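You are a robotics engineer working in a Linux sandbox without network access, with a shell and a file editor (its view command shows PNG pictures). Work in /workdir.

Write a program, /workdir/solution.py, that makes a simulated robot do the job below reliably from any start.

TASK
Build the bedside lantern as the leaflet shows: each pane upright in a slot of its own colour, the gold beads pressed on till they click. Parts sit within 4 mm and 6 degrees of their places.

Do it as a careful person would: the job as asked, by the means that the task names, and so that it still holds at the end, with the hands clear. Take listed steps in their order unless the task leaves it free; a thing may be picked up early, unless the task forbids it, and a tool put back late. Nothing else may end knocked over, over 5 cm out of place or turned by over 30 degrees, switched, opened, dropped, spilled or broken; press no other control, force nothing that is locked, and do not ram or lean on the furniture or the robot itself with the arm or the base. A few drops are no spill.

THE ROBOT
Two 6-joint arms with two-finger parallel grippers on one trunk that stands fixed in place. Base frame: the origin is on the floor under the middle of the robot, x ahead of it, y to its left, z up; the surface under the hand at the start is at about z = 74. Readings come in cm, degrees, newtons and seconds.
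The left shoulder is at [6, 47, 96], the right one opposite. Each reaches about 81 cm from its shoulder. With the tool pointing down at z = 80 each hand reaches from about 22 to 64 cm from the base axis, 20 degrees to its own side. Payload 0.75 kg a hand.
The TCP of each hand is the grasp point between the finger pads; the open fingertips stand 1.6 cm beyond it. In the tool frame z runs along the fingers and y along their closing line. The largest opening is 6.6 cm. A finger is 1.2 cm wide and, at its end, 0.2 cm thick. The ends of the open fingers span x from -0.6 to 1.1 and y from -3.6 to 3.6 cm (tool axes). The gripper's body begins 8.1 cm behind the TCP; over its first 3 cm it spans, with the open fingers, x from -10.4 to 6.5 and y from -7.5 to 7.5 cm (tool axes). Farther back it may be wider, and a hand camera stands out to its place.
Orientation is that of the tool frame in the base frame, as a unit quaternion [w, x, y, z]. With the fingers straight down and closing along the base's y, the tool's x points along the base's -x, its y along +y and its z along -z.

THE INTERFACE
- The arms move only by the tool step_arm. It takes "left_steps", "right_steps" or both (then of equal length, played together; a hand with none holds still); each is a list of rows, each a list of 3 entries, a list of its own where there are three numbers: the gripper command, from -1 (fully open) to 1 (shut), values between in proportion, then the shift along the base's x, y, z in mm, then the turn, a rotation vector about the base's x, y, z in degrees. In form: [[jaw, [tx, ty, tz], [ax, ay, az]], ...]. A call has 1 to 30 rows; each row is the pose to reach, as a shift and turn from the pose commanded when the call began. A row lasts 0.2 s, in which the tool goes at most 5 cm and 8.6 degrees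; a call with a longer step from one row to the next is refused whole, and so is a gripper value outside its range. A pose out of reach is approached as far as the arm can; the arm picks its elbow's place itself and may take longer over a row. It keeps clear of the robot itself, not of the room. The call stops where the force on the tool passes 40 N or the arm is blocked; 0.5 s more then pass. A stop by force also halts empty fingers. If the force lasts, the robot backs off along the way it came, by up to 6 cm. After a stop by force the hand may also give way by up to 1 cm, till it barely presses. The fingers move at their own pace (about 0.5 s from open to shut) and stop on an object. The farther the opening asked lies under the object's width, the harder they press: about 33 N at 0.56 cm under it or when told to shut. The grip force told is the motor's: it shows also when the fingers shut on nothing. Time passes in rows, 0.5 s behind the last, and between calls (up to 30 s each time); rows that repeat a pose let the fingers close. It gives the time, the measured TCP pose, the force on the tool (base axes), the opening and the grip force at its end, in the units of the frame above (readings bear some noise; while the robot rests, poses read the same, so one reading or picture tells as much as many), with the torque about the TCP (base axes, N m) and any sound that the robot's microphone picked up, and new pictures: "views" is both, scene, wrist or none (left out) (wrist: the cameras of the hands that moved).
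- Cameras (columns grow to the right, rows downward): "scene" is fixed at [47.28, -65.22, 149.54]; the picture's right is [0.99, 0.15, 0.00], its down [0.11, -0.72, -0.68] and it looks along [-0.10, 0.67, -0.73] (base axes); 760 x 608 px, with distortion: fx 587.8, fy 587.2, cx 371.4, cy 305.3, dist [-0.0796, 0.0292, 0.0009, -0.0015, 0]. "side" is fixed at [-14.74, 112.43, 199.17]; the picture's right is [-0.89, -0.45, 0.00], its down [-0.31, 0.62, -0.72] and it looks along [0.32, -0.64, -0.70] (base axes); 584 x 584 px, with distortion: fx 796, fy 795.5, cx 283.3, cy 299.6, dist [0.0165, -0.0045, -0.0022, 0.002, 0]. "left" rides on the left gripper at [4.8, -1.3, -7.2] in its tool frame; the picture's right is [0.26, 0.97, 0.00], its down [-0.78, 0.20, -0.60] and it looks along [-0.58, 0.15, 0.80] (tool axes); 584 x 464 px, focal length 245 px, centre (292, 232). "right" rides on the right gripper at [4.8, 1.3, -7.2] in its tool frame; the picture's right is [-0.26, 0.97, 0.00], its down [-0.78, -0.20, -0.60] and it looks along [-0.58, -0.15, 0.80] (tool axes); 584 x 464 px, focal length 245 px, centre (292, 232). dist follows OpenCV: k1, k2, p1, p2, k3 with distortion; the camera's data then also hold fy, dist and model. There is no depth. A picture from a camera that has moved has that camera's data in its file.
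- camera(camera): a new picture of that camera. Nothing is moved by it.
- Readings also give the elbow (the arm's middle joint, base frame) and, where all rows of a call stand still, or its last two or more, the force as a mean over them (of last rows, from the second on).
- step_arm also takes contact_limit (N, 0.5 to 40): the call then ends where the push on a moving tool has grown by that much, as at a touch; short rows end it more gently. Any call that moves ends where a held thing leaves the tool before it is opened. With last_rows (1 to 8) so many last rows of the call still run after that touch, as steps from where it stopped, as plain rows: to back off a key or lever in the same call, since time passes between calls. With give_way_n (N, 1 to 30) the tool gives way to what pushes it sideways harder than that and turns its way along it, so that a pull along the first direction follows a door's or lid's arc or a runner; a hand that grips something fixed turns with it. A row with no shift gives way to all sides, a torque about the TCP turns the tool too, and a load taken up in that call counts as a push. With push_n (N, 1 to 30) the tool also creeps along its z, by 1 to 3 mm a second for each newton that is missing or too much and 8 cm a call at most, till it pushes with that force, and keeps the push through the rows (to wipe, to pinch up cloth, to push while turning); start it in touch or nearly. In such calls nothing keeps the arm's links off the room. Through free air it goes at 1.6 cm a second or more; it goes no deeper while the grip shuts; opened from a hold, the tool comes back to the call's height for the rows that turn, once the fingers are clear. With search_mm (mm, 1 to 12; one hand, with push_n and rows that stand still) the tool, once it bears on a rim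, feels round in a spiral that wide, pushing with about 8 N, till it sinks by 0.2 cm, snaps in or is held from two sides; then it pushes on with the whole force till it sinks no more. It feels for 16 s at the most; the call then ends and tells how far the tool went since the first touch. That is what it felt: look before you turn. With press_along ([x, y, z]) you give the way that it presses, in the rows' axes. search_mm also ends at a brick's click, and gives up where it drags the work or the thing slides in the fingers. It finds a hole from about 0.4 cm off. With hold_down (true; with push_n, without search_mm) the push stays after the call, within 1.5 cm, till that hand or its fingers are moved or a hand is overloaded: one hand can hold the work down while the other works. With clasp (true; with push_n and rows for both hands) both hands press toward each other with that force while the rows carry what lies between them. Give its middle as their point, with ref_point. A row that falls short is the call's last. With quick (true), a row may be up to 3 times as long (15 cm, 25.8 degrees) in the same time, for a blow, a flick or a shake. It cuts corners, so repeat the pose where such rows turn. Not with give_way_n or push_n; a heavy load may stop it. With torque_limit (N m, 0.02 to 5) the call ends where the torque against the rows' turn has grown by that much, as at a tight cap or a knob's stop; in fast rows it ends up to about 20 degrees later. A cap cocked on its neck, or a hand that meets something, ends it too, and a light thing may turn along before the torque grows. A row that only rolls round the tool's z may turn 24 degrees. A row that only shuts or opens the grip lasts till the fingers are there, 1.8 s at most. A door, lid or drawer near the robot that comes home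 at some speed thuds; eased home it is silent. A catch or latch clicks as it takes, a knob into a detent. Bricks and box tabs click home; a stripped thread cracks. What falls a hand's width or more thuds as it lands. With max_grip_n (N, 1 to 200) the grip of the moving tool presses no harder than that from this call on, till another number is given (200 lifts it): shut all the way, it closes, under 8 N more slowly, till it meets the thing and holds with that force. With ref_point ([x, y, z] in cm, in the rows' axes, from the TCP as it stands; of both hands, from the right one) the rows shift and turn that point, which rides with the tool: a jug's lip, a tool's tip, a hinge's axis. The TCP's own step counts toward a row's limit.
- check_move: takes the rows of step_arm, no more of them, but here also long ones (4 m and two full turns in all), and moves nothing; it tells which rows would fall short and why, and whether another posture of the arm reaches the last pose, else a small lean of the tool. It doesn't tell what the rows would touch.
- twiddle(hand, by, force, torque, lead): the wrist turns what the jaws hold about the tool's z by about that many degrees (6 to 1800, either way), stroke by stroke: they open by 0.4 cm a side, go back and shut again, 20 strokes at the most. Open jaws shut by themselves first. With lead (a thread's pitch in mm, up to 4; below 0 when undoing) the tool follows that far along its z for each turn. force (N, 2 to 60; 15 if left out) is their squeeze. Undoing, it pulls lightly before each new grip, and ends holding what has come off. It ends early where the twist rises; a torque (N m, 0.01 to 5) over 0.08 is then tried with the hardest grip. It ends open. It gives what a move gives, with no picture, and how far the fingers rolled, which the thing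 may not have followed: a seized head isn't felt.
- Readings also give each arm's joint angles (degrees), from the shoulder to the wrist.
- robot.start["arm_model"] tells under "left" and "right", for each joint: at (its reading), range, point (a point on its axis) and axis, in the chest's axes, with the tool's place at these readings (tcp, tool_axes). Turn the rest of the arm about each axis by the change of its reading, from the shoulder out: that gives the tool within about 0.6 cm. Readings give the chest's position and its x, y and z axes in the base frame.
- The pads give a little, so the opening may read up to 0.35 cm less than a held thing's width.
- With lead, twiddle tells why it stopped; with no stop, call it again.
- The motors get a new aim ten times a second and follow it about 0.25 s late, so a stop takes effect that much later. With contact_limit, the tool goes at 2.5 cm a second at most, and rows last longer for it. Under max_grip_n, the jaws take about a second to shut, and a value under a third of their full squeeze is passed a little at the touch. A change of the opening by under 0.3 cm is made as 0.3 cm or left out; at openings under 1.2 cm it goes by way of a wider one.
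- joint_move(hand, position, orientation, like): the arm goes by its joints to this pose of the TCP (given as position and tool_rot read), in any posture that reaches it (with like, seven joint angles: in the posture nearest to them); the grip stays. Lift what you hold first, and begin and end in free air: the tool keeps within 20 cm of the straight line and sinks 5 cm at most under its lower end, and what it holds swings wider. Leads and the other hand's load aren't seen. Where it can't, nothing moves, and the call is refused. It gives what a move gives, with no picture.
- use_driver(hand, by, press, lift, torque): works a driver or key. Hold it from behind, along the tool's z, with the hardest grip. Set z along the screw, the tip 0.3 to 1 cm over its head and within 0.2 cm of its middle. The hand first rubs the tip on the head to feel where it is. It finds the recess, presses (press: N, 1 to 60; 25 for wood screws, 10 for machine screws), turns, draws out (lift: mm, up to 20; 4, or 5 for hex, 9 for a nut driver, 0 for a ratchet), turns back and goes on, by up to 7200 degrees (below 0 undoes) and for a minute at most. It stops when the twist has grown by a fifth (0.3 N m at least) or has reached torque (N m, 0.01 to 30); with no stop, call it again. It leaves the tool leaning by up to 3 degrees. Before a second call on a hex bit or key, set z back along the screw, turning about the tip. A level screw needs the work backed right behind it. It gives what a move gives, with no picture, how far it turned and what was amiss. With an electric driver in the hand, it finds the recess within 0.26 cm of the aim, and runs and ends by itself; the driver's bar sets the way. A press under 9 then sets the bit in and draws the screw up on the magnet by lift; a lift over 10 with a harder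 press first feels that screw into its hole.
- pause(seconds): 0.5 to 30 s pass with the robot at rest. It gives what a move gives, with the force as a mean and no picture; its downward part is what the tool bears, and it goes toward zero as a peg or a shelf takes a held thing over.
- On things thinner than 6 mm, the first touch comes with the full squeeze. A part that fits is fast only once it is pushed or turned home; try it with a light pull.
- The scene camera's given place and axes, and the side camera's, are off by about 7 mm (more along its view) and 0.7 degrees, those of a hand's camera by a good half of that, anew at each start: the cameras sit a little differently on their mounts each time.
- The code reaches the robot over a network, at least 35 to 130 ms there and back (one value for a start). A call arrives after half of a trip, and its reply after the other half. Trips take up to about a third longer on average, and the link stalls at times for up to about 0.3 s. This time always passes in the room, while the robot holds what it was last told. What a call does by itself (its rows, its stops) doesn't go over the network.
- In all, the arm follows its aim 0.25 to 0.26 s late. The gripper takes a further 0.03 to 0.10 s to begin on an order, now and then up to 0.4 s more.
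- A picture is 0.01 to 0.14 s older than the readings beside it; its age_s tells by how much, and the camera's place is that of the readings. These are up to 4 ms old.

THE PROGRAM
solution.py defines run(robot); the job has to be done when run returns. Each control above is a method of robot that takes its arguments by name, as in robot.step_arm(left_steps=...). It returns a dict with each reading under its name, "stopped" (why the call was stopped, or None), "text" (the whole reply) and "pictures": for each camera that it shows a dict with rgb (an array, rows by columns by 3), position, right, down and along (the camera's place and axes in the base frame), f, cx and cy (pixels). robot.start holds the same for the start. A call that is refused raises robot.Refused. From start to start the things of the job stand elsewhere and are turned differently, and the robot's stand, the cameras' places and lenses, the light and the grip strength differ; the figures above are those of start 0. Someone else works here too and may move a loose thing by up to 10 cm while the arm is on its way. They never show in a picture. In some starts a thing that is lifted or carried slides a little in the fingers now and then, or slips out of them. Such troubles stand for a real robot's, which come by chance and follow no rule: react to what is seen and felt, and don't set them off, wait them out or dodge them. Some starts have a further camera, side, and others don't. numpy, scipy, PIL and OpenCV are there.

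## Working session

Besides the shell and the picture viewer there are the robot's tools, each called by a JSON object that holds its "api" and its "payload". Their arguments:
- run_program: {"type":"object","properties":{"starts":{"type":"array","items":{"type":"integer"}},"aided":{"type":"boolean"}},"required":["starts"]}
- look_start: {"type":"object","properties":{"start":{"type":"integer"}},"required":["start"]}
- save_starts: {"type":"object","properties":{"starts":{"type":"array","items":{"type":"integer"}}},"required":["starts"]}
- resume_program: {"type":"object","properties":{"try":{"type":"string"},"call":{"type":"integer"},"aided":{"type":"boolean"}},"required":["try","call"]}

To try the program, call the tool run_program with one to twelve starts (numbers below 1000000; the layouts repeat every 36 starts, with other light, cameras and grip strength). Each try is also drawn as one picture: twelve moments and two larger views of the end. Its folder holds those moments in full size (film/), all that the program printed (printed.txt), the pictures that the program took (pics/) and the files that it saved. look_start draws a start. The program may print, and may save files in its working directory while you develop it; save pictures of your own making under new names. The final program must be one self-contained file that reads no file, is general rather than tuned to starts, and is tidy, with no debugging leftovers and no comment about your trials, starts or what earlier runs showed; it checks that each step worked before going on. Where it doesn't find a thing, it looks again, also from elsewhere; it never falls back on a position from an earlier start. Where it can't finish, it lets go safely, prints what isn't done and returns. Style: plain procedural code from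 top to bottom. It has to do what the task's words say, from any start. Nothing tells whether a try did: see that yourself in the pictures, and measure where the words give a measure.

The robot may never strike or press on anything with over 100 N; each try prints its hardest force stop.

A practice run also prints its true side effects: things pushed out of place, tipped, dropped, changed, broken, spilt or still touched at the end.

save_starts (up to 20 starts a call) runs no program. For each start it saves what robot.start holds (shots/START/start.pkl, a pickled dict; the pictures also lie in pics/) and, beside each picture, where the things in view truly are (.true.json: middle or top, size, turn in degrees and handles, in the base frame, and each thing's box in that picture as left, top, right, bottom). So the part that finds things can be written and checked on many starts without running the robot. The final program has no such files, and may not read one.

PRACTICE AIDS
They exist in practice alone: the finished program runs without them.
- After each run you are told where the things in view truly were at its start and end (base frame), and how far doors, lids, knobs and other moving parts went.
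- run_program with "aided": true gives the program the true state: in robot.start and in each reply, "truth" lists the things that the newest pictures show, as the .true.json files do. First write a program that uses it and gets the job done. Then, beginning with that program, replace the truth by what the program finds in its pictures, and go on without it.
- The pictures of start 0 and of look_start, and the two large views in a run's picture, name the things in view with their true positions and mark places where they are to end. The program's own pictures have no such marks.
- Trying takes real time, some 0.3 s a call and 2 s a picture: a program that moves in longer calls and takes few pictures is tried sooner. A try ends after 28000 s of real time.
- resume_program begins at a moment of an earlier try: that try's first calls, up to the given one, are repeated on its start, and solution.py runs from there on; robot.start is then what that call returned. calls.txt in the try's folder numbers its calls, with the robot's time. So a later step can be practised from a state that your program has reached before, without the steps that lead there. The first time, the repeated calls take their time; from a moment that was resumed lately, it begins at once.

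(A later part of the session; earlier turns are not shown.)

```bash
cd /workdir && cat src/g_look.py
```

```text
# ---------------------------------------------------------------- matching the model to a picture

GOOD_FIT = 0.33
SURE = 1.5  # the evidence from which it is taken as known which end of a bead has the hole


def samples(world, view, wanted, spacing, most):
    """Edge samples of the wanted things, with how they move in the picture for each of the estimated errors."""
    names, bodies = scenery(world)
    camera = placed(world, view["camera"])
    s = edge_samples(view, camera, bodies, [names.index(name) for name in wanted], spacing, most)
    if s is None:
        return None
    p = apply(inverse(camera), s["point"])
    pull = view["f"] / p[:, 2, None, None] * (camera[:3, :2].T - (p[:, :2] / p[:, 2:])[..., None] * camera[:3, 2])
    pull = np.concatenate([pull, np.radians(np.cross(s["point"][:, None], pull))], axis=2)
    s["slope"], own = np.zeros((len(p), 2, len(world["error"]))), motion(world, view["camera"])
    for b in np.unique(s["body"]):
        s["slope"][s["body"] == b] = pull[s["body"] == b] @ (motion(world, names[b]) - own)
    s["across"], s["name"] = np.einsum("ni,nij->nj", s["normal"], s["slope"]), np.array(names)[s["body"]]
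    return s


def sweep(world, view, wanted):
    """Tries many errors within the model's doubt and keeps those that suit the picture best; returns their score."""
    s = samples(world, view, wanted, 4.0, max(120 // len(wanted), 60))
    if s is None:
        return 0.0
    s = {key: v[::1 + len(v) // 200] for key, v in s.items()}
    variance, shapes = np.linalg.eigh(s["across"] @ world["cov"] @ s["across"].T)
    variance, shapes = np.maximum(variance[-7:], 1e-6), shapes[:, -7:]
    modes, sizes = world["cov"] @ s["across"].T @ shapes / np.sqrt(variance), np.sqrt(variance / len(shapes))
    moves = (s["slope"] @ modes).reshape(-1, len(sizes)).T
    width = float(np.clip(np.round(sizes[-1] / 4), 1.5, 5))
    count = int(np.clip(4 * np.prod(np.maximum(2.5 * sizes / width, 1)), 60, 4000))
    tries = np.vstack([0 * sizes, 1.3 * world["random"].normal(size=(count, len(sizes))) * (sizes > 0.3 * width)])
    for width in (width, max(0.7 * width, 1.5), max(0.45 * width, 1.5), 1.5):
        pixels = s["pixel"] + (tries @ moves).reshape(len(tries), -1, 2)
        scores = edge_scores(view, s, pixels, s["normal"], width) * np.exp(-0.008 * np.sum(tries ** 2, axis=1))
        best = tries[np.argsort(-scores)[:6]]
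        steps = world["random"].normal(size=(30, *best.shape)) * np.minimum(0.55 * width / sizes, 0.5)
        tries = np.vstack([best, *(best + steps)])
    world["error"] += modes @ best[0]
    return scores.max()


def absorb(world, view, wanted):
    """Corrects the model by the edges of the wanted things. Returns for each (how well it fits, its count of samples)."""
    prior, cov, fits = world["error"].copy(), world["cov"], {}
    if wanted:
        sweep(world, view, wanted)
    for reach, widths in ((5, (2.5, 2.5, 2, 1.5, 1.2)), (3, (1.2, 1, 0.9, 0.8))):
        s = samples(world, view, wanted, 3.0, 300)
        if s is None:
            world["error"] = prior
            return fits
        J, start = s["across"], world["error"].copy()
        offsets, likely = edge_candidates(view, s, reach)
        doubt, counts = np.sqrt(np.sum(J @ cov * J, axis=1) + 0.8 ** 2), np.bincount(s["body"])[s["body"]]
        for width in widths:
            width = np.minimum(width, doubt)
            near = likely * np.exp(-0.5 * ((offsets - (J @ (world["error"] - start))[:, None]) / width[:, None]) ** 2)
            total = near.sum(1)
            match, target = total / (total + 0.2), np.sum(near * offsets, axis=1) / (total + 1e-9)
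            weighted = J.T * (match / width ** 2 / (1 + counts / 40))
            after = np.linalg.solve(np.eye(len(cov)) + cov @ (weighted @ J), cov)
            world["error"] = prior + after @ (weighted @ (target + J @ (start - prior)))
        fits.update({name: (match[s["name"] == name].mean(), np.sum(s["name"] == name)) for name in map(str, set(s["name"]))})
        wanted = [name for name in wanted if name in fits and fits[name][0] > GOOD_FIT and fits[name][1] >= 8]
    if wanted:
        world["cov"] = (after + after.T) / 2
    else:
        world["error"] = prior
    return fits


def hunt(world, view, name, parent, guesses, doubt, along=()):
    """Puts a thing at the best of several guessed poses, each tried with some leeway; returns the score."""
    def put_at(T, leeway):
        set_frame(world, name, parent, T, np.zeros(6), known=True)
        add_doubt(world, name, leeway, placed(world, parent) @ shift(apply(T, middle_of(world, name))))

    error, results = world["error"].copy(), []
    for T in guesses:
        put_at(T, doubt)
        results.append((sweep(world, view, [name, *along]), relative(world, name, parent)))
        world["error"] = error.copy()
    score, T = max(results, key=lambda result: result[0])
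    put_at(T, np.minimum(doubt, spread(1.0, 8.0)))
    return score


def allow_slip(world, name, amount):
    """Allows for a thing having slid by about this much: in the fingers, in its seat or on the board."""
    parent = world["frames"][name]["parent"]
    if parent in HANDS:
        add_doubt(world, name, amount * spread((1, 0.06, 1), (0.9, 14, 0.9)), placed(world, parent) @ shift(0.3, 0, 1.0))
    elif parent == "plinth":
        add_doubt(world, name, amount * spread((0.3, 0.3, 0.2), 5))
    else:
        add_doubt(world, name, amount * spread((1, 1, 0.05), (0.5, 0.5, 8)), shift(centre(world, name)))


def poor(fit):
    return fit is not None and fit[0] < GOOD_FIT and fit[1] >= 14


def good(fit):
    return fit is not None and fit[0] > 0.42 and fit[1] >= 12


def amiss(fit, least):
    """Whether a fit is hardly better than chance although at least so many samples are in view."""
    return fit is not None and fit[0] < 0.2 and fit[1] >= least


def joint_fit(fits, names):
    """The fit of several things taken together."""
    shares, counts = np.reshape([fits[name] for name in names if name in fits], (-1, 2)).T
    return shares @ counts / max(counts.sum(), 1), counts.sum()


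def study(world, view, unsure=()):
    """Matches first the things that have lain still, which fixes the camera, then each thing that may have moved."""
    alone = [name for name in things(world) if name in unsure or world["frames"][name]["parent"] in HANDS]
    still, before = [name for name in things(world) if name not in alone], remember(world)
    fits = absorb(world, view, still)
    if poor(fits.get("board")):
        first = remember(world)
        restore(world, before)
        add_doubt(world, "board", spread((0.3, 0.3, 0.05), (0.1, 0.1, 0.8)))
        add_doubt(world, world["frames"][view["camera"]]["parent"] or "board", spread(0.15, 0.4))
        again = absorb(world, view, still)
        if good(again.get("board")) and joint_fit(again, still)[0] > joint_fit(fits, still)[0] + 0.1:
            fits = again
        else:
            restore(world, first)
    for name in alone:
        fits.update(absorb(world, view, [name]))
    for name, fit in fits.items():
        frame = world["frames"][name]
        if frame["kind"] == "bead" and frame["parent"] != "plinth" and (frame["evidence"] < 2 * SURE or not good(fit) or name in alone):
            fits[name] = fit = weigh_ends(world, view, name) or fit
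        if poor(fit) and name != "board" and (name in alone or fit[1] >= 40):
            before = remember(world)
            allow_slip(world, name, 0.8 if name in alone else 0.4)
            fit = absorb(world, view, [name]).get(name)
            if good(fit):
                fits[name] = fit
            else:
                restore(world, before)
    return fits


def weigh_ends(world, view, name):
    """Tests for the hole in the end of a bead that faces the camera. If the model has the bead the wrong way round by
    all the evidence so far, turns it and returns its new fit."""
    frame, before, doubt = world["frames"][name], remember(world), spread(0.12, (6, 6, 0))
    facing = unit(middle_of(world, name) - relative(world, view["camera"], name)[:3, 3])[2]
    if abs(facing) < 0.45:
        return None
    T = relative(world, name, frame["parent"])
    turned = T @ shift(0, 0, BEAD_LENGTH) @ turn("x", 180)
    set_frame(world, name, frame["parent"], T if facing > 0 else turned, doubt)
    absorb(world, view, [name])
    s = samples(world, view, [name], 2.0, 300)
    restore(world, before)
    if s is None or np.sum(s["part"] == 1) < 10 or np.sum(s["part"] == 0) < 10:
        return None
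    offsets, likely = edge_candidates(view, s, 3)
    match = 1 - 0.2 / (0.2 + np.sum(likely * np.exp(-0.5 * (offsets / 0.8) ** 2), axis=1))
    outline, rim = match[s["part"] == 0], match[s["part"] == 1]
    vote = np.clip(rim.mean() - 0.15, -0.15, 0.3) * min(len(rim), 30) * (facing - 0.3 * np.sign(facing))
    evidence = min(frame["evidence"], 2 * SURE) + vote * (outline.mean() > 0.35)
    DEBUG("ends", name, view["camera"], (facing, rim.mean(), len(rim), outline.mean()), evidence)
    frame["evidence"] = abs(evidence)
    if evidence >= 0:
        return None
    set_frame(world, name, frame["parent"], turned, doubt)
    return absorb(world, view, [name]).get(name)


# ---------------------------------------------------------------- finding things

def open_ground(world, view):
    """The picture's colours without their cast, and how far each is from the bare board or table expected there."""
    camera, (names, bodies) = placed(world, view["camera"]), scenery(world)
    pixels = np.stack(np.meshgrid(*(np.arange(1.5, size, 4) for size in view["size"])), axis=-1)
    _, which, part, _ = cast(bodies, camera[:3, 3], rays_through(view, camera, pixels.reshape(-1, 2)))
    ground = np.where(which == names.index("board"), part, -1).reshape(pixels.shape[:2])
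    wood = look_up(view["tint"], pixels)[ground == 0]
    colours = view["tint"] - (np.median(wood, axis=0) - tint(WOOD) if len(wood) > 50 else 0)
    ground = cv2.resize(ground.astype(np.float32), tuple(map(int, view["size"])), interpolation=cv2.INTER_NEAREST)
    unlike = np.where(ground == 1, colour_distance(colours, CLOTH), colour_distance(colours, WOOD))
    return colours, unlike * (cv2.erode(ground, np.ones((5, 5))) >= 0)


def colour_distance(colours, rgb):
    return np.min([np.linalg.norm(colours - tint(shade * np.array(rgb)), axis=-1) for shade in (1.2, 0.9, 0.65, 0.45)], axis=0)


def colour_spots(world, view, ground, kind):
    """The rays, in the board's frame, to patches of the kind's colour that the model does not explain; largest first."""
    colours, unlike = ground
    mask = (colour_distance(colours, KINDS[kind]["colour"]) < np.minimum(0.8 * unlike - 0.03, 0.35)).astype(np.uint8)
    _, _, stats, centres = cv2.connectedComponentsWithStats(cv2.morphologyEx(mask, cv2.MORPH_CLOSE, np.ones((3, 3))))
    camera = relative(world, view["camera"], "board")
    rays, eye = rays_through(view, camera, centres[1:]), camera[:3, 3]
    distance = (eye[2] - 1.0) / np.maximum(-rays[:, 2], 0.01)
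    spots, area = eye + rays * distance[:, None], stats[1:, cv2.CC_STAT_AREA] * (distance / view["f"]) ** 2
    outline = np.prod(np.sort(np.ptp(KINDS[kind]["shape"]["points"], axis=0))[1:])
    fair = (area > 0.12 * outline) & (area < 2.5 * outline) & (distance < 0.2 * view["f"])
    fair &= (np.abs(spots[:, 0] + 4) < 22) & (np.abs(spots[:, 1]) < 56)
    return [(eye, rays[k]) for k in np.argsort(-area) if fair[k]]


def ground_height(x, y):
    """Height of the board or table at a place in the board's frame."""
    return 0.0 if BOARD_X[0] < x < BOARD_X[1] and BOARD_Y[0] < y < BOARD_Y[1] else -BOARD_THICKNESS


def resting_guesses(world, name, eye, ray):
    """Poses in the board's frame in which the thing could rest with its middle on the ray."""
    kind, guesses = kind_of(world, name), []
    for rest in kind["rests"]:
        height = apply(rest, middle_of(world, name))[2]
        x, y, _ = eye + ray * (height - eye[2]) / ray[2]
        x, y, z = eye + ray * (height + ground_height(x, y) - eye[2]) / ray[2]
        yaws = np.arange(0, kind["period"], 20) if rest[2, 2] > 0.5 else np.arange(0, 360, 30)
        guesses += list(shift(x, y, z - height) @ turn("z", yaws) @ rest)
    return guesses


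def confirm(world, view, name, parent, guesses, doubt):
    """Accepts the best of the guessed poses for a missing thing if the picture bears it out; returns whether it does."""
    before = remember(world)
    score = hunt(world, view, name, parent, guesses, doubt)
    fit, count = absorb(world, view, [name]).get(name, (0, 0))
    middles = np.array([centre(world, other) for other in things(world, world["frames"][name]["kind"])])
    twins = np.linalg.norm(middles - centre(world, name), axis=1) < 1.5
    DEBUG(name, view["camera"], score, fit, count, centre(world, name))
    if count >= 14 and (score + fit) / 2 > 0.36 + 1.2 / np.sqrt(count) and twins.sum() == 1:
        world["frames"][name].update(sightings=0, misses=0)
        return True
    restore(world, before)
    return False


def discover(world, view):
    """Looks in a studied picture for the things whose place is not known: in their last seats, then by their colours."""
    for name in missing(world):
        frame = world["frames"][name]
        if frame["seat"] is not None and occupant(world, frame["seat"]) is None:
            confirm(world, view, name, frame["parent"], [frame["pose"]], spread(0.1, (2, 3, 1)))
    ground = None
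    for kind in dict.fromkeys(world["frames"][name]["kind"] for name in missing(world)):
        if kind == "bead" and missing(world, "plinth") + missing(world, "roof"):
            continue
        ground = ground or open_ground(world, view)
        leeway = 0.3 + 0.12 * np.ptp(KINDS[kind]["shape"]["points"], axis=0).max()
        for eye, ray in colour_spots(world, view, ground, kind)[:8]:
            for name in missing(world, kind)[:1]:
                guesses = resting_guesses(world, name, eye, ray)
                if confirm(world, view, name, "board", guesses, spread((leeway, leeway, 0.03), (0.3, 0.3, 10))):
                    world["frames"][name].update(seat=None, evidence=0, inspections=0, shunned=0)
                    ground = open_ground(world, view)


def find_base(world, view, base):
    """Looks for the board or the plinth, with all that stands on it, round the place where it was."""
    before, parent, along = remember(world), world["frames"][base]["parent"], riders(world, base)
    guesses = [shift(x, y) @ relative(world, base, parent) for x in range(-9, 10, 3) for y in range(-9, 10, 3)]
    hunt(world, view, base, parent, guesses, spread((1.3, 1.3, 0.03), (0.3, 0.3, 12 if parent else 5)), along)
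    T, doubt = relative(world, base, parent), spread((0.3, 0.3, 0.03), (0.3, 0.3, 3))
    score = hunt(world, view, base, parent, [T], doubt, along)
    unturned = remember(world)
    if parent and hunt(world, view, base, parent, T @ turn("z", [-60, 60]), doubt, along) < 1.15 * score:
        restore(world, unturned)
    fits = absorb(world, view, [base, *along])
    DEBUG(base, view["camera"], score, *fits.get(base, (0, 0)), placed(world, base)[:3, 3])
    if not good(fits.get(base)) or fits[base][1] < 60:
        restore(world, before)
        return False
    print(f"The {base} has moved.")
    world["order"] = []
    return True


def lay_out(world, view):
    """Enters the kit in the model and finds the board by the posts and panes that stand on it."""
    set_frame(world, "board", None, np.eye(4), np.zeros(6), kind="board", known=True)
    for k in range(6):
        set_frame(world, f"post {k}", "board", POST_STANDS[k], spread((0.04, 0.04, 0.02), (0.3, 0.3, 0)),
                  kind="post", known=True, seat=STANDS["post"][k])
        set_frame(world, f"pane {k}", "board", PANE_STANDS[k], spread((0.04, 0.1, 0.02), (0.2, 2.5, 0.5)),
                  kind=STAND_COLOURS[k] + " pane", known=True, seat=STANDS["pane"][k])
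    for name in ["plinth", "roof", "candle"] + [f"bead {k}" for k in range(6)]:
        set_frame(world, name, "board", np.eye(4), np.zeros(6), kind=name.split()[0], known=False)
    guesses = [shift(x, y, TABLE_HEIGHT + BOARD_THICKNESS) for x in range(38, 71, 8) for y in range(-20, 29, 8)]
    return hunt(world, view, "board", None, guesses, spread((3, 3, 0.2), (0.1, 0.1, 2.5)), riders(world, "board"))
```

```bash
cd /workdir && cat src/h_plan.py
```

```text
# ---------------------------------------------------------------- keeping clear of things

CELL, MAP_CORNER, MAP_CELLS = 0.25, np.array([0.0, -75.0]), (400, 600)
BARE, FINGERTIP, FINGER_BACK, BODY, TRAVEL = range(5)
MARGINS = ((0, 0), (0.25, 0.1), (0.5, 0.4), (1.25, 1.0), (2.0, 1.5))  # sideways and upward, for each of the above


def skin(points, spacing):
    """Points spread over the hull of the given ones."""
    n = int(2 * np.ptp(points, axis=0).max() / spacing) + 2
    shares = np.array([(i, j, n - i - j) for i in range(n + 1) for j in range(n + 1 - i)]) / n
    dense = np.vstack([points, *(shares @ points[ConvexHull(points).simplices])])
    return dense[np.unique(np.round(dense / spacing), axis=0, return_index=True)[1]]


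FINGER_SKIN = np.vstack([FINGER[:4], skin(FINGER, 0.9)])
GRIPPER_SKIN = np.vstack([skin(box(*b), 1.6) for b in GRIPPER_BOXES])
LINK_SKIN = skin(LINK_SHAPE["points"], 3.5)
SKIN_MARGINS = np.r_[np.tile(np.where(FINGER_SKIN[:, 2] > -1.2, FINGERTIP, FINGER_BACK), 2),
                     np.full(len(GRIPPER_SKIN), BODY), np.full(2 * len(LINK_SKIN), TRAVEL)]
PART_SKINS = {kind: skin(KINDS[kind]["shape"]["points"], 1.2) for kind in KINDS if kind != "board"}


def height_maps(world, without=(), extra=()):
    """The height of the top of whatever stands on the table, once for each margin; the plinth is never left out."""
    bodies = [(kind_of(world, name)["shape"], placed(world, name)) for name in things(world)
              if (name == "plinth" or name not in without) and world["frames"][name]["parent"] not in HANDS]
    tops = np.full(MAP_CELLS, TABLE_HEIGHT - 2)
    for body, T in [*bodies, *extra, (ROBOT_DECK, np.eye(4))]:
        for piece in body["solids"]:
            points, planes = apply(T, piece["points"]), piece["planes"] @ inverse(T)
            corners = (points[:, :2] - MAP_CORNER) / CELL
            low, high = (np.clip(bound, 0, MAP_CELLS).astype(int) for bound in (corners.min(0), corners.max(0) + 2))
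            inside = np.zeros(np.maximum(high - low, 1), np.uint8)
            cv2.fillConvexPoly(inside, cv2.convexHull((16 * (corners - low)[:, ::-1]).astype(np.int32)), 1, shift=4)
            cells, planes = np.argwhere(inside[:high[0] - low[0], :high[1] - low[1]]) + low, planes[planes[:, 2] > 0.5]
            heights = -((cells * CELL + MAP_CORNER) @ planes[:, :2].T + planes[:, 3]) / planes[:, 2]
            tops[tuple(cells.T)] = np.maximum(tops[tuple(cells.T)], heights.min(1, initial=points[:, 2].max()))
    discs = [cv2.getStructuringElement(cv2.MORPH_ELLIPSE, (2 * round(aside / CELL) + 1,) * 2) for aside, _ in MARGINS]
    return np.array([cv2.dilate(tops.astype(np.float32), disc) + above for disc, (_, above) in zip(discs, MARGINS)])


def intrusion(maps, margins, points):
    """How far each point would have to rise to keep its margin."""
    cells = np.clip(np.round((points[..., :2] - MAP_CORNER) / CELL).astype(int), 0, np.array(MAP_CELLS) - 1)
    return maps[margins, cells[..., 0], cells[..., 1]] - points[..., 2]


def arm_points(world, hand, joints, gap):
    """Points on the fingers, the gripper and the links, in the order of SKIN_MARGINS."""
    frames = arm_frames(world, hand, joints)
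    half = np.asarray(gap) / 2
    return np.concatenate([apply(frames[6] @ shift(0, half), FINGER_SKIN),
                           apply(frames[6] @ shift(0, -half), FINGER_SKIN * (1, -1, 1)), apply(frames[6], GRIPPER_SKIN),
                           apply(frames[1], LINK_SKIN), apply(frames[2], LINK_SKIN)], axis=-2)


def loaded_points(world, hand, joints, gap=None):
    """Points on the arm and on what it holds."""
    points, name = arm_points(world, hand, joints, gap or world[hand]["gap"]), world[hand]["holds"]
    if name is None:
        return points
    held = arm_frames(world, hand, joints)[6] @ relative(world, name, hand)
    return np.concatenate([points, apply(held, PART_SKINS[world["frames"][name]["kind"]])], axis=-2)


def clearance(points, others):
    """For each set of points, how near it comes to the other points, up to 5."""
    return np.minimum(cKDTree(others.reshape(-1, 3)).query(points, distance_upper_bound=5)[0].min(-1), 5)


def strain(joints):
    """A cost for postures in which the arm is stretched or its wrist is straight or twisted far."""
    waist, shoulder, elbow, roll, wrist, spin = np.moveaxis(joints, -1, 0)
    excess = [(54 - elbow) / 16, (30 - wrist) / 15, (wrist - 100) / 20, np.abs(roll) / 110, (np.abs(spin) - 110) / 50]
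    return np.sum(np.maximum(excess, 0) ** 2, axis=0)


# ---------------------------------------------------------------- ways to grip a part, and where they are possible

def grip_set(period, height, width, azimuths, tilts, reach=1.0, cost=0.0):
    """Tool poses in a part's frame; each grip lists the poses that the part's symmetry makes alike.

    A tilt is the angle of the fingers to the part's axis; reach says how near to their tips they hold it.
    """
    return [{"tools": shift(0, 0, height) @ turn("z", azimuth + np.arange(0, 360, period)) @ turn("y", -tilt)
             @ FINGERS_DOWN @ shift(-0.3, 0, -reach), "width": width, "point": np.array([0, 0, height]),
             "opening": min(width + 1.8, WIDEST), "cost": cost + (0.25 if tilt < 0 else 0) + ((abs(tilt) - 35) / 60) ** 2}
            for azimuth in azimuths for tilt in tilts]


TILTS = (-60, -45, -30, -15, 0, 15, 30, 45, 52, 60, 68)
STEEP = (-120, -90, -75, 75, 90, 105, 120, 135)
END_TO_END = {"tools": turn("z", np.arange(0, 360, 15)) @ shift(0, 0, BEAD_LENGTH / 2) @ turn("x", 90) @ shift(-0.3, 0, -1.25),
              "width": BEAD_LENGTH, "point": np.array([0, 0, BEAD_LENGTH / 2]), "opening": BEAD_LENGTH + 1.6, "cost": 0.3}
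PANE_GRIPS = grip_set(180, 10.3, 0.52, [90], TILTS) + grip_set(180, 10.6, 5.63, [0], TILTS, cost=0.3)
for tilt, reach in ((60, 1.82), (75, 1.67), (90, 1.54), (105, 1.67)):  # by the very tips, as for a pane that lies flat
    PANE_GRIPS += grip_set(180, 10.0, 5.63, [0], [tilt], reach, cost=2.0)
GRIPS = {
    "candle": grip_set(15, 3.8, 3.79, [0], TILTS + STEEP),
    "plinth": [{**grip, "tools": corner @ grip["tools"], "point": apply(corner, grip["point"])}
               for corner in CORNERS for grip in grip_set(15, 3.2, 1.87, [0], (0, 15, 30, 45))],
    "post": grip_set(15, 12.95, 0.67, [0], TILTS + STEEP),
    "roof": grip_set(60, 4.4, 2.17, [0, 15, 30, 45], TILTS[1:]),
    "bead": grip_set(15, 1.2, 1.75, [0], TILTS + STEEP, reach=1.25) + [END_TO_END, {**END_TO_END, "tools": END_TO_END["tools"] @ shift(0.6, 0) @ turn("z", 180)}],
    **{colour + " pane": PANE_GRIPS for colour in FRAME}}


def stances(world, maps, hand, kind, T, tools, opening, entry=(0, 0, 0)):
    """Rates tool poses (given in the frame T of a part at rest) that are reached and left straight from above.

    Returns their costs (infinite where impossible) and how far the hand must rise from each to travel with the part.
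    """
    cost, rise = np.full(len(tools), np.inf), np.zeros(len(tools))
    joints = joints_for(world, hand, T @ tools)
    k = np.flatnonzero(within_limits(joints))
    points = arm_points(world, hand, joints[k], np.broadcast_to(opening, len(tools))[k])
    free = intrusion(maps, np.maximum(SKIN_MARGINS - 2, BARE), points).max(-1) < 0
    k, points = k[free], points[free]
    crowded = 8 * np.mean(intrusion(maps, np.minimum(SKIN_MARGINS + 1, TRAVEL), points) > 0, axis=-1)
    for margins, toll in ((SKIN_MARGINS, 1.5), (np.maximum(SKIN_MARGINS - 1, FINGERTIP), 15)):
        crowded += toll * (intrusion(maps, margins, points).max(-1) > 0)
    load = intrusion(maps, TRAVEL, apply(T, PART_SKINS[kind]) + entry).max()
    rise[k] = np.maximum(intrusion(maps, TRAVEL, points + entry).max(-1), max(load, 3.5)) + 0.5
    above = joints_for(world, hand, shift(entry + rise[k, None] * UP) @ T @ tools[k])
    smooth = within_limits(above) & (np.abs(above - joints[k]).max(-1) < 60)
    slanted = ((T @ tools[k])[:, 2, 1] / 0.3) ** 2
    cost[k] = np.where(smooth, strain(joints[k]) + 0.3 * strain(above) + crowded + slanted, np.inf)
    return cost, rise


def grip_costs(world, maps, kind, T, entry=(0, 0, 0)):
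    """For each hand and each grip of a kind of part, the cost of the best stance when the part has this pose."""
    grips = GRIPS[kind]
    tools = np.concatenate([grip["tools"] for grip in grips])
    openings = np.repeat([grip["opening"] for grip in grips], len(grips[0]["tools"]))
    costs = np.array([stances(world, maps, hand, kind, T, tools, openings, entry)[0] for hand in HANDS])
    return costs.reshape(2, len(grips), -1).min(2) + [grip["cost"] / 2 for grip in grips]


# ---------------------------------------------------------------- seats: the places where parts are put

def seat(parent, T, depth=0.0, slack=0.3, entry=(0, 0, 0), toll=3.0):
    """depth: how far a part goes in; slack: how well to aim; entry: the side to come from; toll: the cost of a stay."""
    return {"parent": parent, "pose": T, "depth": depth, "slack": slack, "entry": np.array(entry, float), "toll": toll}


RING = seat("plinth", shift(0, 0, DECK), RING_RIM - DECK, 0.1)
SLOTS = [seat("plinth", T @ shift(0, 0, DECK), SOCKET_RIM - DECK, 0.1) for T in SIDES]
SOCKETS = [seat("plinth", T @ shift(0, 0, DECK), SOCKET_RIM - DECK, 0.12, 1.2 * T[:3, 0]) for T in CORNERS]
TOP = seat("plinth", shift(0, 0, DECK + SHOULDER_HEIGHT), POST_HEIGHT - SHOULDER_HEIGHT, 0.13)
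PINS = [seat("plinth", TOP["pose"] @ T @ shift(0, 0, EAVES), TOP["depth"] - EAVES, 0.12) for T in CORNERS]
STANDS = {"post": [seat("board", T, 1.68, 0.12) for T in POST_STANDS],
          "pane": [seat("board", T, 1.2, 0.1) for T in PANE_STANDS]}
LANTERN = shape([solid(lathe([(9.75, 0), (9.75, DECK + POST_HEIGHT + 1)], 6), RED)])


def seat_pose(world, place):
    return placed(world, place["parent"]) @ place["pose"]


def seat_entry(world, place):
    return placed(world, place["parent"])[:3, :3] @ place["entry"]


def seat_costs(world, maps, kind, place):
    return grip_costs(world, maps, kind, seat_pose(world, place), seat_entry(world, place))


def load_stances(world, maps, hand, place):
    """Rates the ways to put the held part in a place: costs, rises, and the turns of the part that they stand for."""
    name = world[hand]["holds"]
    turns = turn("z", np.arange(0, 360, kind_of(world, name)["period"]))
    tools = turns @ relative(world, hand, name)
    return *stances(world, maps, hand, world["frames"][name]["kind"], seat_pose(world, place), tools,
                    world[hand]["grip"]["opening"], seat_entry(world, place)), turns


def spare_places(world, maps, kind):
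    """Places where a part may be put down on its way, to be taken again by another grip or the other hand."""
    holes = {"post": SOCKETS + STANDS["post"], "pane": SLOTS + STANDS["pane"]}
    places = [place for place in holes.get(kind.split()[-1], []) if occupant(world, place) is None]
    board = placed(world, "board")
    spots = shift(*np.reshape(np.meshgrid(np.arange(-17.5, 10, 1.5), np.arange(-36, 37, 1.5)), (2, -1)))
    for rest in KINDS[kind]["rests"]:
        radius = np.linalg.norm(apply(rest, PART_SKINS[kind])[:, :2], axis=1).max()
        disc = np.vstack([lathe([(r, MARGINS[TRAVEL][1] + 0.3)], 16) for r in np.linspace(0, radius + 0.5, 6)])
        free = spots[intrusion(maps, TRAVEL, apply(board @ spots, disc)).max(-1) < 0]
        free = free[(free[:, 0, 3] > BOARD_X[0] + radius) & (np.abs(free[:, 1, 3]) > 12 * (kind == "bead"))]
        far = np.array([np.linalg.norm((board @ free)[:, :2, 3] - SHOULDER[hand][:2], axis=1) for hand in HANDS])
        for k in {*np.abs(far - 44).argmin(1), far.max(0).argmin()} if len(free) else ():
            if rest[2, 2] > 0.5:
                places.append(seat("board", free[k] @ rest))
            else:
                places += [seat("board", free[k] @ turn("z", yaw) @ rest, toll=6.0) for yaw in range(0, 360, 45)]
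    return places


def next_leg(world, maps, kind, start, finish, spares, direct=True):
    """The first leg of the cheapest way from the start's grips to the finish's, by way of up to two spare places.

    Returns the cost of the whole way, the hand, the grip, and the spare place where the leg ends, if any.
    """
    ends, rest = [finish], [0 if direct else np.inf]
    if spares:
        between = np.array([seat_costs(world, maps, kind, spare) for spare in spares])
        tolls = np.array([spare["toll"] for spare in spares])
        onward = tolls + (between + finish).min((1, 2))
        ends += list(between)
        rest += list(np.minimum(onward, tolls + ((between[:, None] + between).min((2, 3)) + onward).min(1)))
    costs = start + np.array(ends) + np.array(rest)[:, None, None]
    end, hand, grip = np.unravel_index(costs.argmin(), costs.shape)
    return costs.min(), HANDS[hand], GRIPS[kind][grip], ([None] + spares)[end]


# ---------------------------------------------------------------- paths and viewpoints

PARKED = {hand: np.array([side * -20.0, -38, 126, 0, 72, 0]) for hand, side in zip(HANDS, (1, -1))}


def is_parked(world, hand):
    return np.abs(world[hand]["joints"] - PARKED[hand]).max() < 5


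def raised(world, hand, joints, height):
    """Joint angles with the tool at least this high, and drawn in as far as the arm's reach demands."""
    T = arm_frames(world, hand, joints)[6]
    inward = unit((SHOULDER[hand] - T[:3, 3]) * (1, 1, 0)) * np.arange(20.0)[:, None]
    options = joints_for(world, hand, shift(inward + UP * max(height - T[2, 3], 0)) @ T)
    lifted = options[np.argmax(options[:, 2] > min(joints[2], 34) - 0.5)]
    return lifted if within_limits(lifted) and abs(lifted[3] - joints[3]) < 45 else np.r_[lifted[:3], joints[3:]]


def through(waypoints, pace=1.0):
    """Joint angles in short even steps from the first waypoint through the others."""
    steps = []
    for a, b in zip(waypoints, waypoints[1:]):
        fine = chain(np.linspace(a, b, 9))[6]
        moves = untwist(inverse(fine[:-1]) @ fine[1:]).reshape(8, 2, 3)
        count = max(8 * np.max(np.linalg.norm(moves, axis=2) / (3.0, 6.0)), np.abs(b - a).max() / 7) / pace
        if np.abs(b - a).max() > 0.01:
            steps += list(np.linspace(a, b, int(count) + 2)[1:])
    return np.array(steps or waypoints[-1:])


def ways(world, hand, goal):
    """Lists of waypoints worth trying: ever higher, straight or by the parking place, then with a step aside first."""
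    start = world[hand]["joints"]
    for between in ([], [PARKED[hand]]):
        for height in (0, 86, 90, 95, 100, 106, 112, 118):
            yield [start, *(raised(world, hand, joints, height) for joints in (start, *between, goal)), goal]
    for aside in start + world["random"].normal(size=(30, 6)) * (8, 8, 8, 4, 4, 0):
        if within_limits(aside):
            yield [start, aside, *(raised(world, hand, joints, 103) for joints in (aside, goal)), goal]


def route(world, maps, hand, goal, margin=TRAVEL):
    """Steps in joint angles that take the hand and its load to the goal, over things and past the other arm."""
    other, here = (loaded_points(world, arm, world[arm]["joints"]) for arm in (OTHER[hand], hand))
    excused, room = max(intrusion(maps, margin, here).max(), 0), min(clearance(here, other) - 0.3, 1.5 + 0.7 * margin)
    is_far = np.linalg.norm((chain(goal)[6] - world[hand]["read"])[:2, 3]) > 5
    for way in ways(world, hand, goal):
        first, across = through(way[:2]), through(way[1:-1])
        steps = np.vstack([first, across, through(way[-2:])])
        points, number = loaded_points(world, hand, steps), np.arange(len(steps)) - len(first)
        is_low = is_far and points[(number >= 0) & (number < len(across)), :, 2].min() < TABLE_HEIGHT + 8
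        is_clear = np.all(intrusion(maps, margin, points).max(-1) < 0.3 + excused * (number < 0))
        if is_clear and not is_low and clearance(points, other).min() > room:
            return steps
    return None


def viewpoints(world, maps, hand, target, wish):
    """Joint angles from which the hand's camera sees the target, and how far each is from the wish.

    The wish is (azimuth, elevation, distance, roll) of the line of sight; an azimuth may be given with alternatives.
    """
    views = np.reshape(np.meshgrid(np.arange(-180, 180, 15), (20, 32, 45, 58, 72), (15, 19, 24, 30, 37),
                                   (0, 60, -60, 150, -150)), (4, -1))
    mount = world["frames"][hand + " camera"]["pose"]
    along = mount[:3, :3] @ unit(np.array([0, -0.35, 1]))
    across = unit(np.cross((0, 1, 0), along))
    sight = pose(np.array([across, np.cross(along, across), along]).T, mount[:3, 3])
    tools = (shift(target) @ turn("z", views[0]) @ turn("y", views[1] - 90) @ FINGERS_DOWN @ turn("z", views[3])
             @ shift(0, 0, -views[2]) @ inverse(sight))
    joints = joints_for(world, hand, tools)
    cost = (np.min(wrap(views[0] - np.reshape(wish[0], (-1, 1))) ** 2, axis=0) / 35 ** 2 + ((views[1] - wish[1]) / 25) ** 2
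            + ((views[2] - wish[2]) / 9) ** 2 + (wrap(views[3] - wish[3]) / 70) ** 2 + 0.5 * strain(joints))
    k = np.flatnonzero(within_limits(joints) & (tools[:, 0, 3] > 22))
    k = k[np.argsort(cost[k])][:250]
    k = k[intrusion(maps, TRAVEL, loaded_points(world, hand, joints[k], WIDEST)).max(-1) < -0.5]
    return joints[k], cost[k]


def hidden_share(world, hand, joints, points, bodies):
    """The share of the points that the bodies would hide from the hand's camera."""
    eye = apply(arm_frames(world, hand, joints)[6], world["frames"][hand + " camera"]["pose"][:3, 3])
    return np.mean(cast(bodies, eye, unit(points - eye))[0] < np.linalg.norm(points - eye, axis=1) - 1.5)
```

```bash
cd /workdir && cat src/i_move.py; cat hooks.py lg.sh build.sh
```

```text
# ---------------------------------------------------------------- moving and looking

def lead_for(joints, way):
    """How far the command must be ahead of soft joints that move this way (1, -1, or 0 at rest): friction and sag."""
    reach, lean = np.sin(np.radians([joints[1], joints[1] + joints[2] + joints[4]]))
    return way * np.array([0.11, 0.66 + 0.39 * reach, 0.4, 0.2, 0.16, 0.17]) - (0, 0.66 + reach, 0.48, 0, 0.3 * lean, 0)


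def play(world, hand, commands):
    """Runs commanded joint angles as rows; a stop raises RuntimeError."""
    arm = world[hand]
    commands = np.vstack([through(pair, 1.3) for pair in zip([solve_joints(arm["command"]), *commands], commands)])
    for first in range(0, len(commands), 30):
        poses = chain(commands[first:first + 30])[6]
        turns = Rotation.from_matrix(poses[:, :3, :3] @ arm["command"][:3, :3].T).as_rotvec(degrees=True)
        shifts = 10 * (poses[:, :3, 3] - arm["command"][:3, 3])
        rows = [[arm["jaw"], s.tolist(), t.tolist()] for s, t in zip(shifts, turns)]
        reply = world["robot"].step_arm(**{hand + "_steps": rows})
        take_readings(world, reply)
        arm["command"] = poses[-1]
        if arm["holds"] and any(sound in reply["text"] for sound in ("snap", "click")):
            world["frames"][arm["holds"]]["clicked"] = True
        DEBUG("play", hand, commands[first:first + 30], reply)
        if "commanded pose is now" in reply["text"]:
            arm["command"] = arm["read"]
        if reply["stopped"] or arm["command"] is arm["read"]:
            raise RuntimeError(reply["stopped"] or "a pose was out of reach")
        if np.abs(solve_joints(arm["command"]) - arm["joints"])[:3].max() > 8:
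            raise RuntimeError("the arm does not follow")


def follow(world, hand, steps):
    """Moves through joint angles, leading each joint by its sag and friction."""
    before, commands = world[hand]["joints"], []
    lead = np.clip(solve_joints(world[hand]["command"]) - before, -3, 3)
    for joints in steps:
        push = np.clip((joints - before) / 0.1, -1, 1)
        lead = lead + np.abs(push) * (lead_for(joints, np.sign(push)) - lead)
        commands.append(joints + lead)
        before = joints
    play(world, hand, commands + commands[-1:])


def set_command(world, hand, joints):
    """A short move to an absolute pose, after which the program and the robot agree on what is commanded."""
    T = chain(joints + lead_for(joints, 0))[6]
    x, y, z, w = Rotation.from_matrix(T[:3, :3]).as_quat().tolist()
    take_readings(world, world["robot"].joint_move(hand=hand, position=(T[:3, 3] + SHOULDER[hand]).tolist(), orientation=[w, x, y, z]))
    world[hand]["command"] = T


def set_fingers(world, hand, gap):
    world[hand]["jaw"] = float(1 - 2 * gap / WIDEST)
    play(world, hand, [solve_joints(world[hand]["command"])] * 2)


def glide(world, hand, T, pace=1.5):
    """Takes the tool in a straight line to a pose."""
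    start = placed(world, hand)
    way = untwist(inverse(start) @ T)
    count = int(max(np.linalg.norm(way[:3]) / pace, np.linalg.norm(way[3:]) / 4)) + 2
    steps = joints_for(world, hand, start @ twist(np.arange(1, count + 1)[:, None] / count * way))
    jump = np.abs(np.diff(steps, axis=0, prepend=[world[hand]["joints"]])).max()
    if not within_limits(steps[-1], JOINT_LEEWAY) or jump > 40 or np.linalg.norm(way[3:]) > 25:
        raise RuntimeError("the straight way is out of reach")
    follow(world, hand, steps)


def nudge(world, hand, point, by):
    """Shifts a point that rides with the hand by a small step, using only the three stiff joints."""
    arm = world[hand]
    slopes = motion(world, hand)[:, world["frames"][hand + " joints"]["slot"]][:, :3]
    change = np.r_[np.linalg.solve(slopes[:3] + np.radians(np.cross(slopes[3:].T, point).T), by), 0, 0, 0]
    lead, wanted = solve_joints(arm["command"]) - arm["joints"], lead_for(arm["joints"], 0.8 * np.sign(change))
    lead = np.where(change > 0.03, np.maximum(lead, wanted), np.where(change < -0.03, np.minimum(lead, wanted), lead))
    play(world, hand, [arm["joints"] + lead + share * change for share in (0.5, 1, 1)])


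def settle(world, hand, T, point, slack, tries=3):
    """Nudges until a point in the hand's frame is where the pose T would have it; returns the sideways miss."""
    for remaining in range(tries, -1, -1):
        at = apply(placed(world, hand), point)
        miss = apply(T, point) - at
        DEBUG("settle", hand, miss)
        if remaining == 0 or np.linalg.norm(miss[:2]) < slack and abs(miss[2]) < 0.22:
            return np.linalg.norm(miss[:2])
        nudge(world, hand, at, miss)


def travel(world, hand, goal):
    """Takes the hand to joint angles in free air, parking the other hand if it is in the way."""
    maps = height_maps(world)
    for arm, margin in ((hand, TRAVEL), (OTHER[hand], TRAVEL), (hand, TRAVEL), (hand, BODY), (OTHER[hand], BODY),
                        (hand, BODY), (hand, FINGER_BACK)):
        aim = goal if arm == hand else PARKED[arm]
        steps = None if arm != hand and is_parked(world, arm) else route(world, maps, arm, aim, margin)
        if steps is not None:
            follow(world, arm, steps)
            if aim is PARKED[arm] or np.linalg.norm(world[arm]["read"][:3, 3] - chain(aim)[6][:3, 3]) > 0.7:
                set_command(world, arm, aim)
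            if arm == hand:
                return
    raise RuntimeError("there is no free path")


def park(world, hand):
    if not is_parked(world, hand):
        travel(world, hand, PARKED[hand])


def take_picture(world, camera):
    """A picture that goes with the latest readings: if the hand has crept on since, both are taken anew."""
    for _ in range(3):
        view = prepare(world["robot"].camera(camera=camera)["pictures"][camera])
        view["camera"] = camera + " camera"
        if camera not in HANDS:
            break
        due = shift(SHOULDER[camera]) @ world[camera]["read"] @ world["frames"][view["camera"]]["pose"]
        if np.linalg.norm((view["stated"] - due)[:3, 3]) < 0.12:
            break
        take_readings(world, world["robot"].pause(seconds=0.5))
    return view


def look(world, camera, unsure=()):
    """Takes a picture and corrects the model by it; a thing that keeps missing its place counts as lost."""
    view = take_picture(world, camera)
    DEBUG("look", view, unsure)
    fits = study(world, view, unsure)
    settled = [name for name in fits if world["frames"][name]["parent"] in (None, "board") and name != "plinth"]
    if amiss(joint_fit(fits, settled), 100) and find_base(world, view, "board"):
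        fits = study(world, view, unsure)
    if poor(fits.get("plinth")) and fits["plinth"][1] >= 60 and find_base(world, view, "plinth"):
        fits = study(world, view, unsure)
    for name, fit in fits.items():
        frame = world["frames"][name]
        is_shaded = frame["kind"] not in ("roof", "bead") and world["frames"]["roof"]["parent"] != "board"
        if frame["parent"] == "plinth" and (is_shaded or poor(fits.get("plinth"))):
            continue
        frame["sightings"] += good(fit)
        frame["misses"] = 0 if good(fit) else frame["misses"] + amiss(fit, 60 if "plinth" in (name, frame["parent"]) else 25)
        if name != "plinth" and frame["parent"] in ("board", "plinth") and frame["misses"] > min(frame["sightings"], 2):
            print(f"The {frame['kind']} is not where it was.")
            frame["known"] = False
    discover(world, view)
    DEBUG("looked", view, fits)
    return fits


def go_and_see(world, hand, target, wish, points=None, bodies=None, avoid=None):
    """Takes the hand to a viewpoint near the wish from which the points are seen; returns whether there is one."""
    maps, other = height_maps(world), OTHER[hand]
    joints, cost = viewpoints(world, maps, hand, target, wish)
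    avoid = loaded_points(world, other, world[other]["joints"]) if avoid is None else avoid
    k = np.flatnonzero(clearance(loaded_points(world, hand, joints, WIDEST), avoid) > 4)[:40]
    if points is not None:
        cost[k] += [5 * hidden_share(world, hand, q, points, bodies) for q in joints[k]]
    for best in k[np.argsort(cost[k])][:6]:
        steps = route(world, maps, hand, joints[best])
        if steps is not None:
            follow(world, hand, steps)
            if world[hand]["jaw"] > -1 and world[hand]["holds"] is None:
                set_fingers(world, hand, WIDEST)
            return True
    return False


# board x, y (for the left hand; mirrored for the right), then azimuth, elevation, distance and roll of the line of sight
SURVEY = [(-6, 27, -15, 60, 37, 0), (-14, 34, 30, 70, 30, 60), (-2, 22, -60, 35, 30, 0), (-14, 12, -90, 70, 24, -60),
          (2, 26, -30, 70, 30, 150), (-4, 0, -30, 55, 30, 0), (-12, 4, -50, 72, 30, -150), (0, 0, -50, 30, 24, 0)]


def survey_view(world, hand, x, y, azimuth, elevation, distance, roll):
    side = 1 if hand == "left" else -1
    if go_and_see(world, hand, apply(placed(world, "board"), (x, side * y, 2)), (side * azimuth, elevation, distance, side * roll)):
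        look(world, hand)


def look_from_afar(world):
    for camera in ("scene", "side"):
        if camera + " camera" in world["frames"]:
            look(world, camera)


def find_board(world):
    """Finds the board from afar or, failing that, with the camera of a hand held high; returns whether it did."""
    high = {hand: raised(world, hand, world[hand]["joints"], 104) for hand in HANDS}
    for hand in HANDS:
        set_command(world, hand, high[hand])
    for hand in HANDS:
        follow(world, hand, through([world[hand]["joints"], PARKED[hand]]))
    for camera in ("scene", "side", *HANDS):
        if camera in HANDS:
            follow(world, camera, through([world[camera]["joints"], high[camera]]))
        if camera + " camera" in world["frames"] and lay_out(world, take_picture(world, camera)) > 0.25:
            look(world, camera)
            return True
    return False


def survey(world):
    """Finds the loose parts, and learns the arms' and cameras' errors by seeing the kit from many postures."""
    look_from_afar(world)
    for hand in HANDS:
        for wish in SURVEY:
            survey_view(world, hand, *wish)
        park(world, hand)


def inspect_beads(world):
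    """Looks along each loose bead whose ends have not yet been told apart."""
    for name in things(world, "bead") * 2:
        frame = world["frames"][name]
        if frame["known"] and frame["parent"] == "board" and frame["evidence"] < SURE and frame["inspections"] < 3:
            middle, axis = centre(world, name), placed(world, name)[:3, 2]
            wish = (heading(axis) + np.array([0, 180]), 32 if abs(axis[2]) < 0.5 else 72, 19, 0)
            hands = sorted(HANDS, key=lambda hand: np.linalg.norm(SHOULDER[hand] - middle))
            hand, frame["inspections"] = hands[frame["inspections"] % 2], frame["inspections"] + 1
            if go_and_see(world, hand, middle, wish, middle + np.outer([-1, 0, 1], axis), other_bodies(world, name)):
                look(world, hand)


def lost(world):
    return missing(world) + (["plinth"] if world["frames"]["plinth"]["misses"] else [])


def search(world):
    """Looks for lost things: from afar with the arms out of the way, then closely where they were, then everywhere."""
    if not lost(world):
        return
    for hand in HANDS:
        park(world, hand)
    look_from_afar(world)
    for name in lost(world):
        last = centre(world, name) * (1, 1, 0) + (TABLE_HEIGHT + 2) * UP
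        for hand in sorted(HANDS, key=lambda hand: np.linalg.norm(SHOULDER[hand] - last)):
            for swing, elevation in ((0, 72), (50, 45), (-50, 45)):
                wish = (heading(last - SHOULDER[hand]) + swing, elevation, 30, 0)
                if name in lost(world) and go_and_see(world, hand, last, wish):
                    look(world, hand)
            park(world, hand)
    for hand in HANDS:
        for wish in SURVEY:
            if lost(world):
                survey_view(world, hand, *wish)
        park(world, hand)


# ---- development hooks (never in the final file)
import pickle as _pk, time as _tm, os as _os
_D = {'w': None, 'log': [], 'n': 0, 'calls': 0, 't0': _tm.process_time(), 'time': 0, 'truth': None}
np.set_printoptions(linewidth=250, suppress=True, precision=2)
import builtins as _bi
def print(*a):
    if _D.get('dry'): return _bi.print(*a)
    _os.makedirs('dbg', exist_ok=True)
    with open('dbg/log.txt', 'a') as f: _bi.print(*a, file=f)
    if str(a[0]).startswith(('Not done', 'The lantern', 'END')): _bi.print(*a)
_ALL = [RING] + SLOTS + SOCKETS + [TOP] + PINS + STANDS['post'] + STANDS['pane']
def _pname(p):
    for k, q in enumerate(_ALL):
        if q is p: return (['ring'] + ['slot%d' % i for i in range(6)] + ['socket%d' % i for i in range(6)] + ['top'] + ['pin%d' % i for i in range(6)] + ['stand%d' % (i % 6) for i in range(12)])[k]
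    return None if p is None else 'spare%s' % p['pose'][:3, 3].round(0)
def _snap(w):
    fr = {k: dict(f, seat=next((i for i, q in enumerate(_ALL) if q is f.get('seat')), f.get('seat'))) for k, f in w['frames'].items()}
    return {**{k: v for k, v in w.items() if k not in ('robot', 'frames')}, 'frames': fr, 'order': []}
def _unsnap(s, robot=None):
    for f in s['frames'].values():
        for k, v in dict(fast=True, seat=None, sightings=0, misses=0, evidence=0, inspections=0, mendings=0, clicked=False, shunned=0).items(): f.setdefault(k, v)
        if isinstance(f.get('seat'), int): f['seat'] = _ALL[f['seat']]
    s['robot'] = robot; s['order'] = []; s.setdefault('judged', np.zeros(3))
    for h in HANDS:
        s[h].setdefault('clicked', False)
        if 'goal' in s[h]: s[h]['goal'] = (next((q for q in _ALL if q['parent'] == s[h]['goal'][0]['parent'] and np.allclose(q['pose'], s[h]['goal'][0]['pose'])), s[h]['goal'][0]), s[h]['goal'][1])
    return s
class _Spy:
    def __init__(s, r): s.r = r; s.start = r.start; s.Refused = r.Refused
    def __getattr__(s, k):
        def f(**a):
            if _D['calls'] > _D.get('limit', 2500): _pk.dump(_D['log'], open('dbg/moves.pkl', 'wb')); raise KeyError('dev stop')
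            _D['calls'] += 1; o = getattr(s.r, k)(**a); _D['time'] = o.get('time_s', _D['time'])
            if o.get('truth'): _D['truth'] = o['truth']; _D['seen'] = o['truth'] + [t for t in _D.get('seen', []) if all(np.linalg.norm(np.subtract(t['centre'], u['centre'])) > 1.5 for u in o['truth'])]
            if k == 'camera': _D['pic'] = {x: y for x, y in o['pictures'][a['camera']].items() if x != 'rgb'}
            extra = [l for l in o['text'].split('\n') if l and not l.startswith(('left', 'right', 'chest', 'time_s'))] if k != 'camera' else []
            if extra: print('   #%d %s: %s' % (_D['calls'], k, ' | '.join(extra)[:400]))
            return o
        return f
def DEBUG(tag, *a):
    w = _D['w']; c = '#%d' % _D['calls']
    if tag == 'world':
        _D['w'] = a[0]; a[0]['robot'] = _Spy(a[0]['robot']); _os.makedirs('dbg', exist_ok=True)
    elif tag == 'play':
        _D['log'].append((_D['calls'], a[0], np.array(a[1]), w[a[0]]['joints'].copy(), w[a[0]]['force'], w[a[0]]['gap'], _D.get('ctx')))
    elif tag == 'look':
        if not _D.get('dry'): _pk.dump((_snap(w), _D['pic'], a[0]['camera'], list(a[1])), open('dbg/look%04d.pkl' % _D['calls'], 'wb'))
        _D['before'] = {k: placed(w, k) for k in things(w)}; _D['cam'] = placed(w, a[0]['camera'])
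    elif tag == 'looked':
        f = a[1]; held = [w[h]['holds'] for h in HANDS if w[h]['holds']]; o = ''
        for k in held:
            h = w['frames'][k]['parent']
            o += ' %s %.2f/%d d%s sd %.2f' % (k, *f.get(k, (0, 0)), (inverse(placed(w, 'plinth')) @ placed(w, k))[:3, 3] - (inverse(_D['before']['plinth']) @ _D['before'][k])[:3, 3], doubt_between(w, k, 'plinth', placed(w, k)[:3, 3]))
        print('  %s look %s n%d mean %.2f%s%s' % (c, a[0]['camera'][:5], len(f), np.mean([x[0] for x in f.values()] or 0), o, ''.join(' LOW %s %.2f/%d' % (k, *x) for k, x in f.items() if x[0] < .38 and x[1] >= 12)))
    elif tag == 'step':
        print('%s t=%.0f cpu=%.0f STEP %s %s' % (c, _D['time'], _tm.process_time() - _D['t0'], a[0], _pname(a[1])))
        if not _D.get('dry') and not missing(w, 'plinth'):
            o = ''
            for sl in SLOTS:
                k = occupant(w, sl); c0 = apply(seat_pose(w, sl), (0, 0, 5.8))
                tt = [t['tilt'] for t in _D.get('seen', []) if 'pane' in t['name'] and np.linalg.norm(c0 - t['centre']) < 2.5]
                o += '     . ' if k is None else ' %4.1f/%s' % (np.degrees((inverse(seat_pose(w, sl)) @ placed(w, k))[0, 2]), tt[0] if tt else '?')
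            if o.strip(' .'): print('   leans t=%4.0f' % _D['time'], o)
        if not _D.get('dry'): _pk.dump(_snap(w), open('dbg/step%04d.pkl' % _D['calls'], 'wb')); _pk.dump(_D['log'], open('dbg/moves.pkl', 'wb'))
    elif tag == 'plan':
        g = a[3]
        if isinstance(g, dict): print(' plan %s cost %.2f %s width %.2f tilt %.0f -> %s' % (a[0], a[1], a[2], g['width'], np.degrees(np.arctan2(-g['tools'][0][2, 0], -g['tools'][0][2, 2])), _pname(a[4])))
        else: print(' no plan')
    elif tag == 'end': _pk.dump(_D['log'], open('dbg/moves.pkl', 'wb')); _pk.dump(_snap(w), open('dbg/end.pkl', 'wb')); print('END t=%.0f cpu=%.0f calls=%d' % (_D['time'], _tm.process_time() - _D['t0'], _D['calls']))
    elif tag == 'rescue': print(' rescue %s later %.1f now %.1f way %.1f' % a)
    elif tag == 'drag': print(' drag', np.array(a[0]), *a[1:])
    elif tag == 'settle': print('    settle', a[1])
    elif tag == 'lower': print('   %s lower %.2f miss %s F %s' % (c, a[1], a[2], w[a[0]]['force']))
    elif tag == 'press': print('   %s press %.0f at %s F %s' % (c, a[1], a[2], w[a[0]]['force']))
    elif tag == 'put': print(' put', a[0], untwist(twist(w['error'][w['frames'][a[0]]['slot']])), 'plinth', untwist(inverse(placed(w, 'board')) @ placed(w, 'plinth')))
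    elif tag == 'ends': print('    ends', a[0], a[1][:5], np.array(a[2]).ravel(), '%.1f' % a[3])
    else: print('    found?', tag, a[0][:5], '%.2f %.2f/%d' % a[1:4], a[4])
def doubt_between(world, name, other, point):
    """Largest spread of a point that rides with one frame, as seen from another."""
    J = np.c_[np.eye(3), np.radians(np.cross(point, np.eye(3)))] @ (motion(world, name) - motion(world, other))
    return np.sqrt(np.linalg.eigvalsh(J[:2] @ world["cov"] @ J[:2].T)[-1])


# lg.sh RUN_start [from to] : digest (no args) or full log between call numbers
f=$(ls -d /workdir/runs/$1)/dbg/log.txt
if [ -z "$2" ]; then grep -v "settle\|lower\| look \|found?\|ends \| put \|press \|leans" $f | sed 's/ cpu=[0-9]*//; s/ cost / /; s/width //; s/ t=[0-9]* STEP//' | awk '/^#/{printf "\n%s",$0;next}{printf " |%s",$0}' | awk '{k=$0; gsub(/[#0-9.]/,"",k)} k==p{c++;next} {if(c)print "  (x" c ")"; c=0; p=k; print} END{if(c)print "  (x" c ")"}' | cut -c1-${W:-260} | tail -${N:-45}
else awk -v a=$2 -v b=$3 '{if(match($0,/#[0-9]+/))n=substr($0,RSTART+1,RLENGTH-1)+0} n>=a&&n<=b' $f | cut -c1-${W:-200}; fi
#!/bin/sh
# dev build: ./build.sh [extra files]; final build: ./build.sh final
cd /workdir
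if [ "$1" = final ]; then cat src/*.py | grep -v '^ *DEBUG(' > solution.py; else cat src/*.py hooks.py "$@" > solution.py; fi
```

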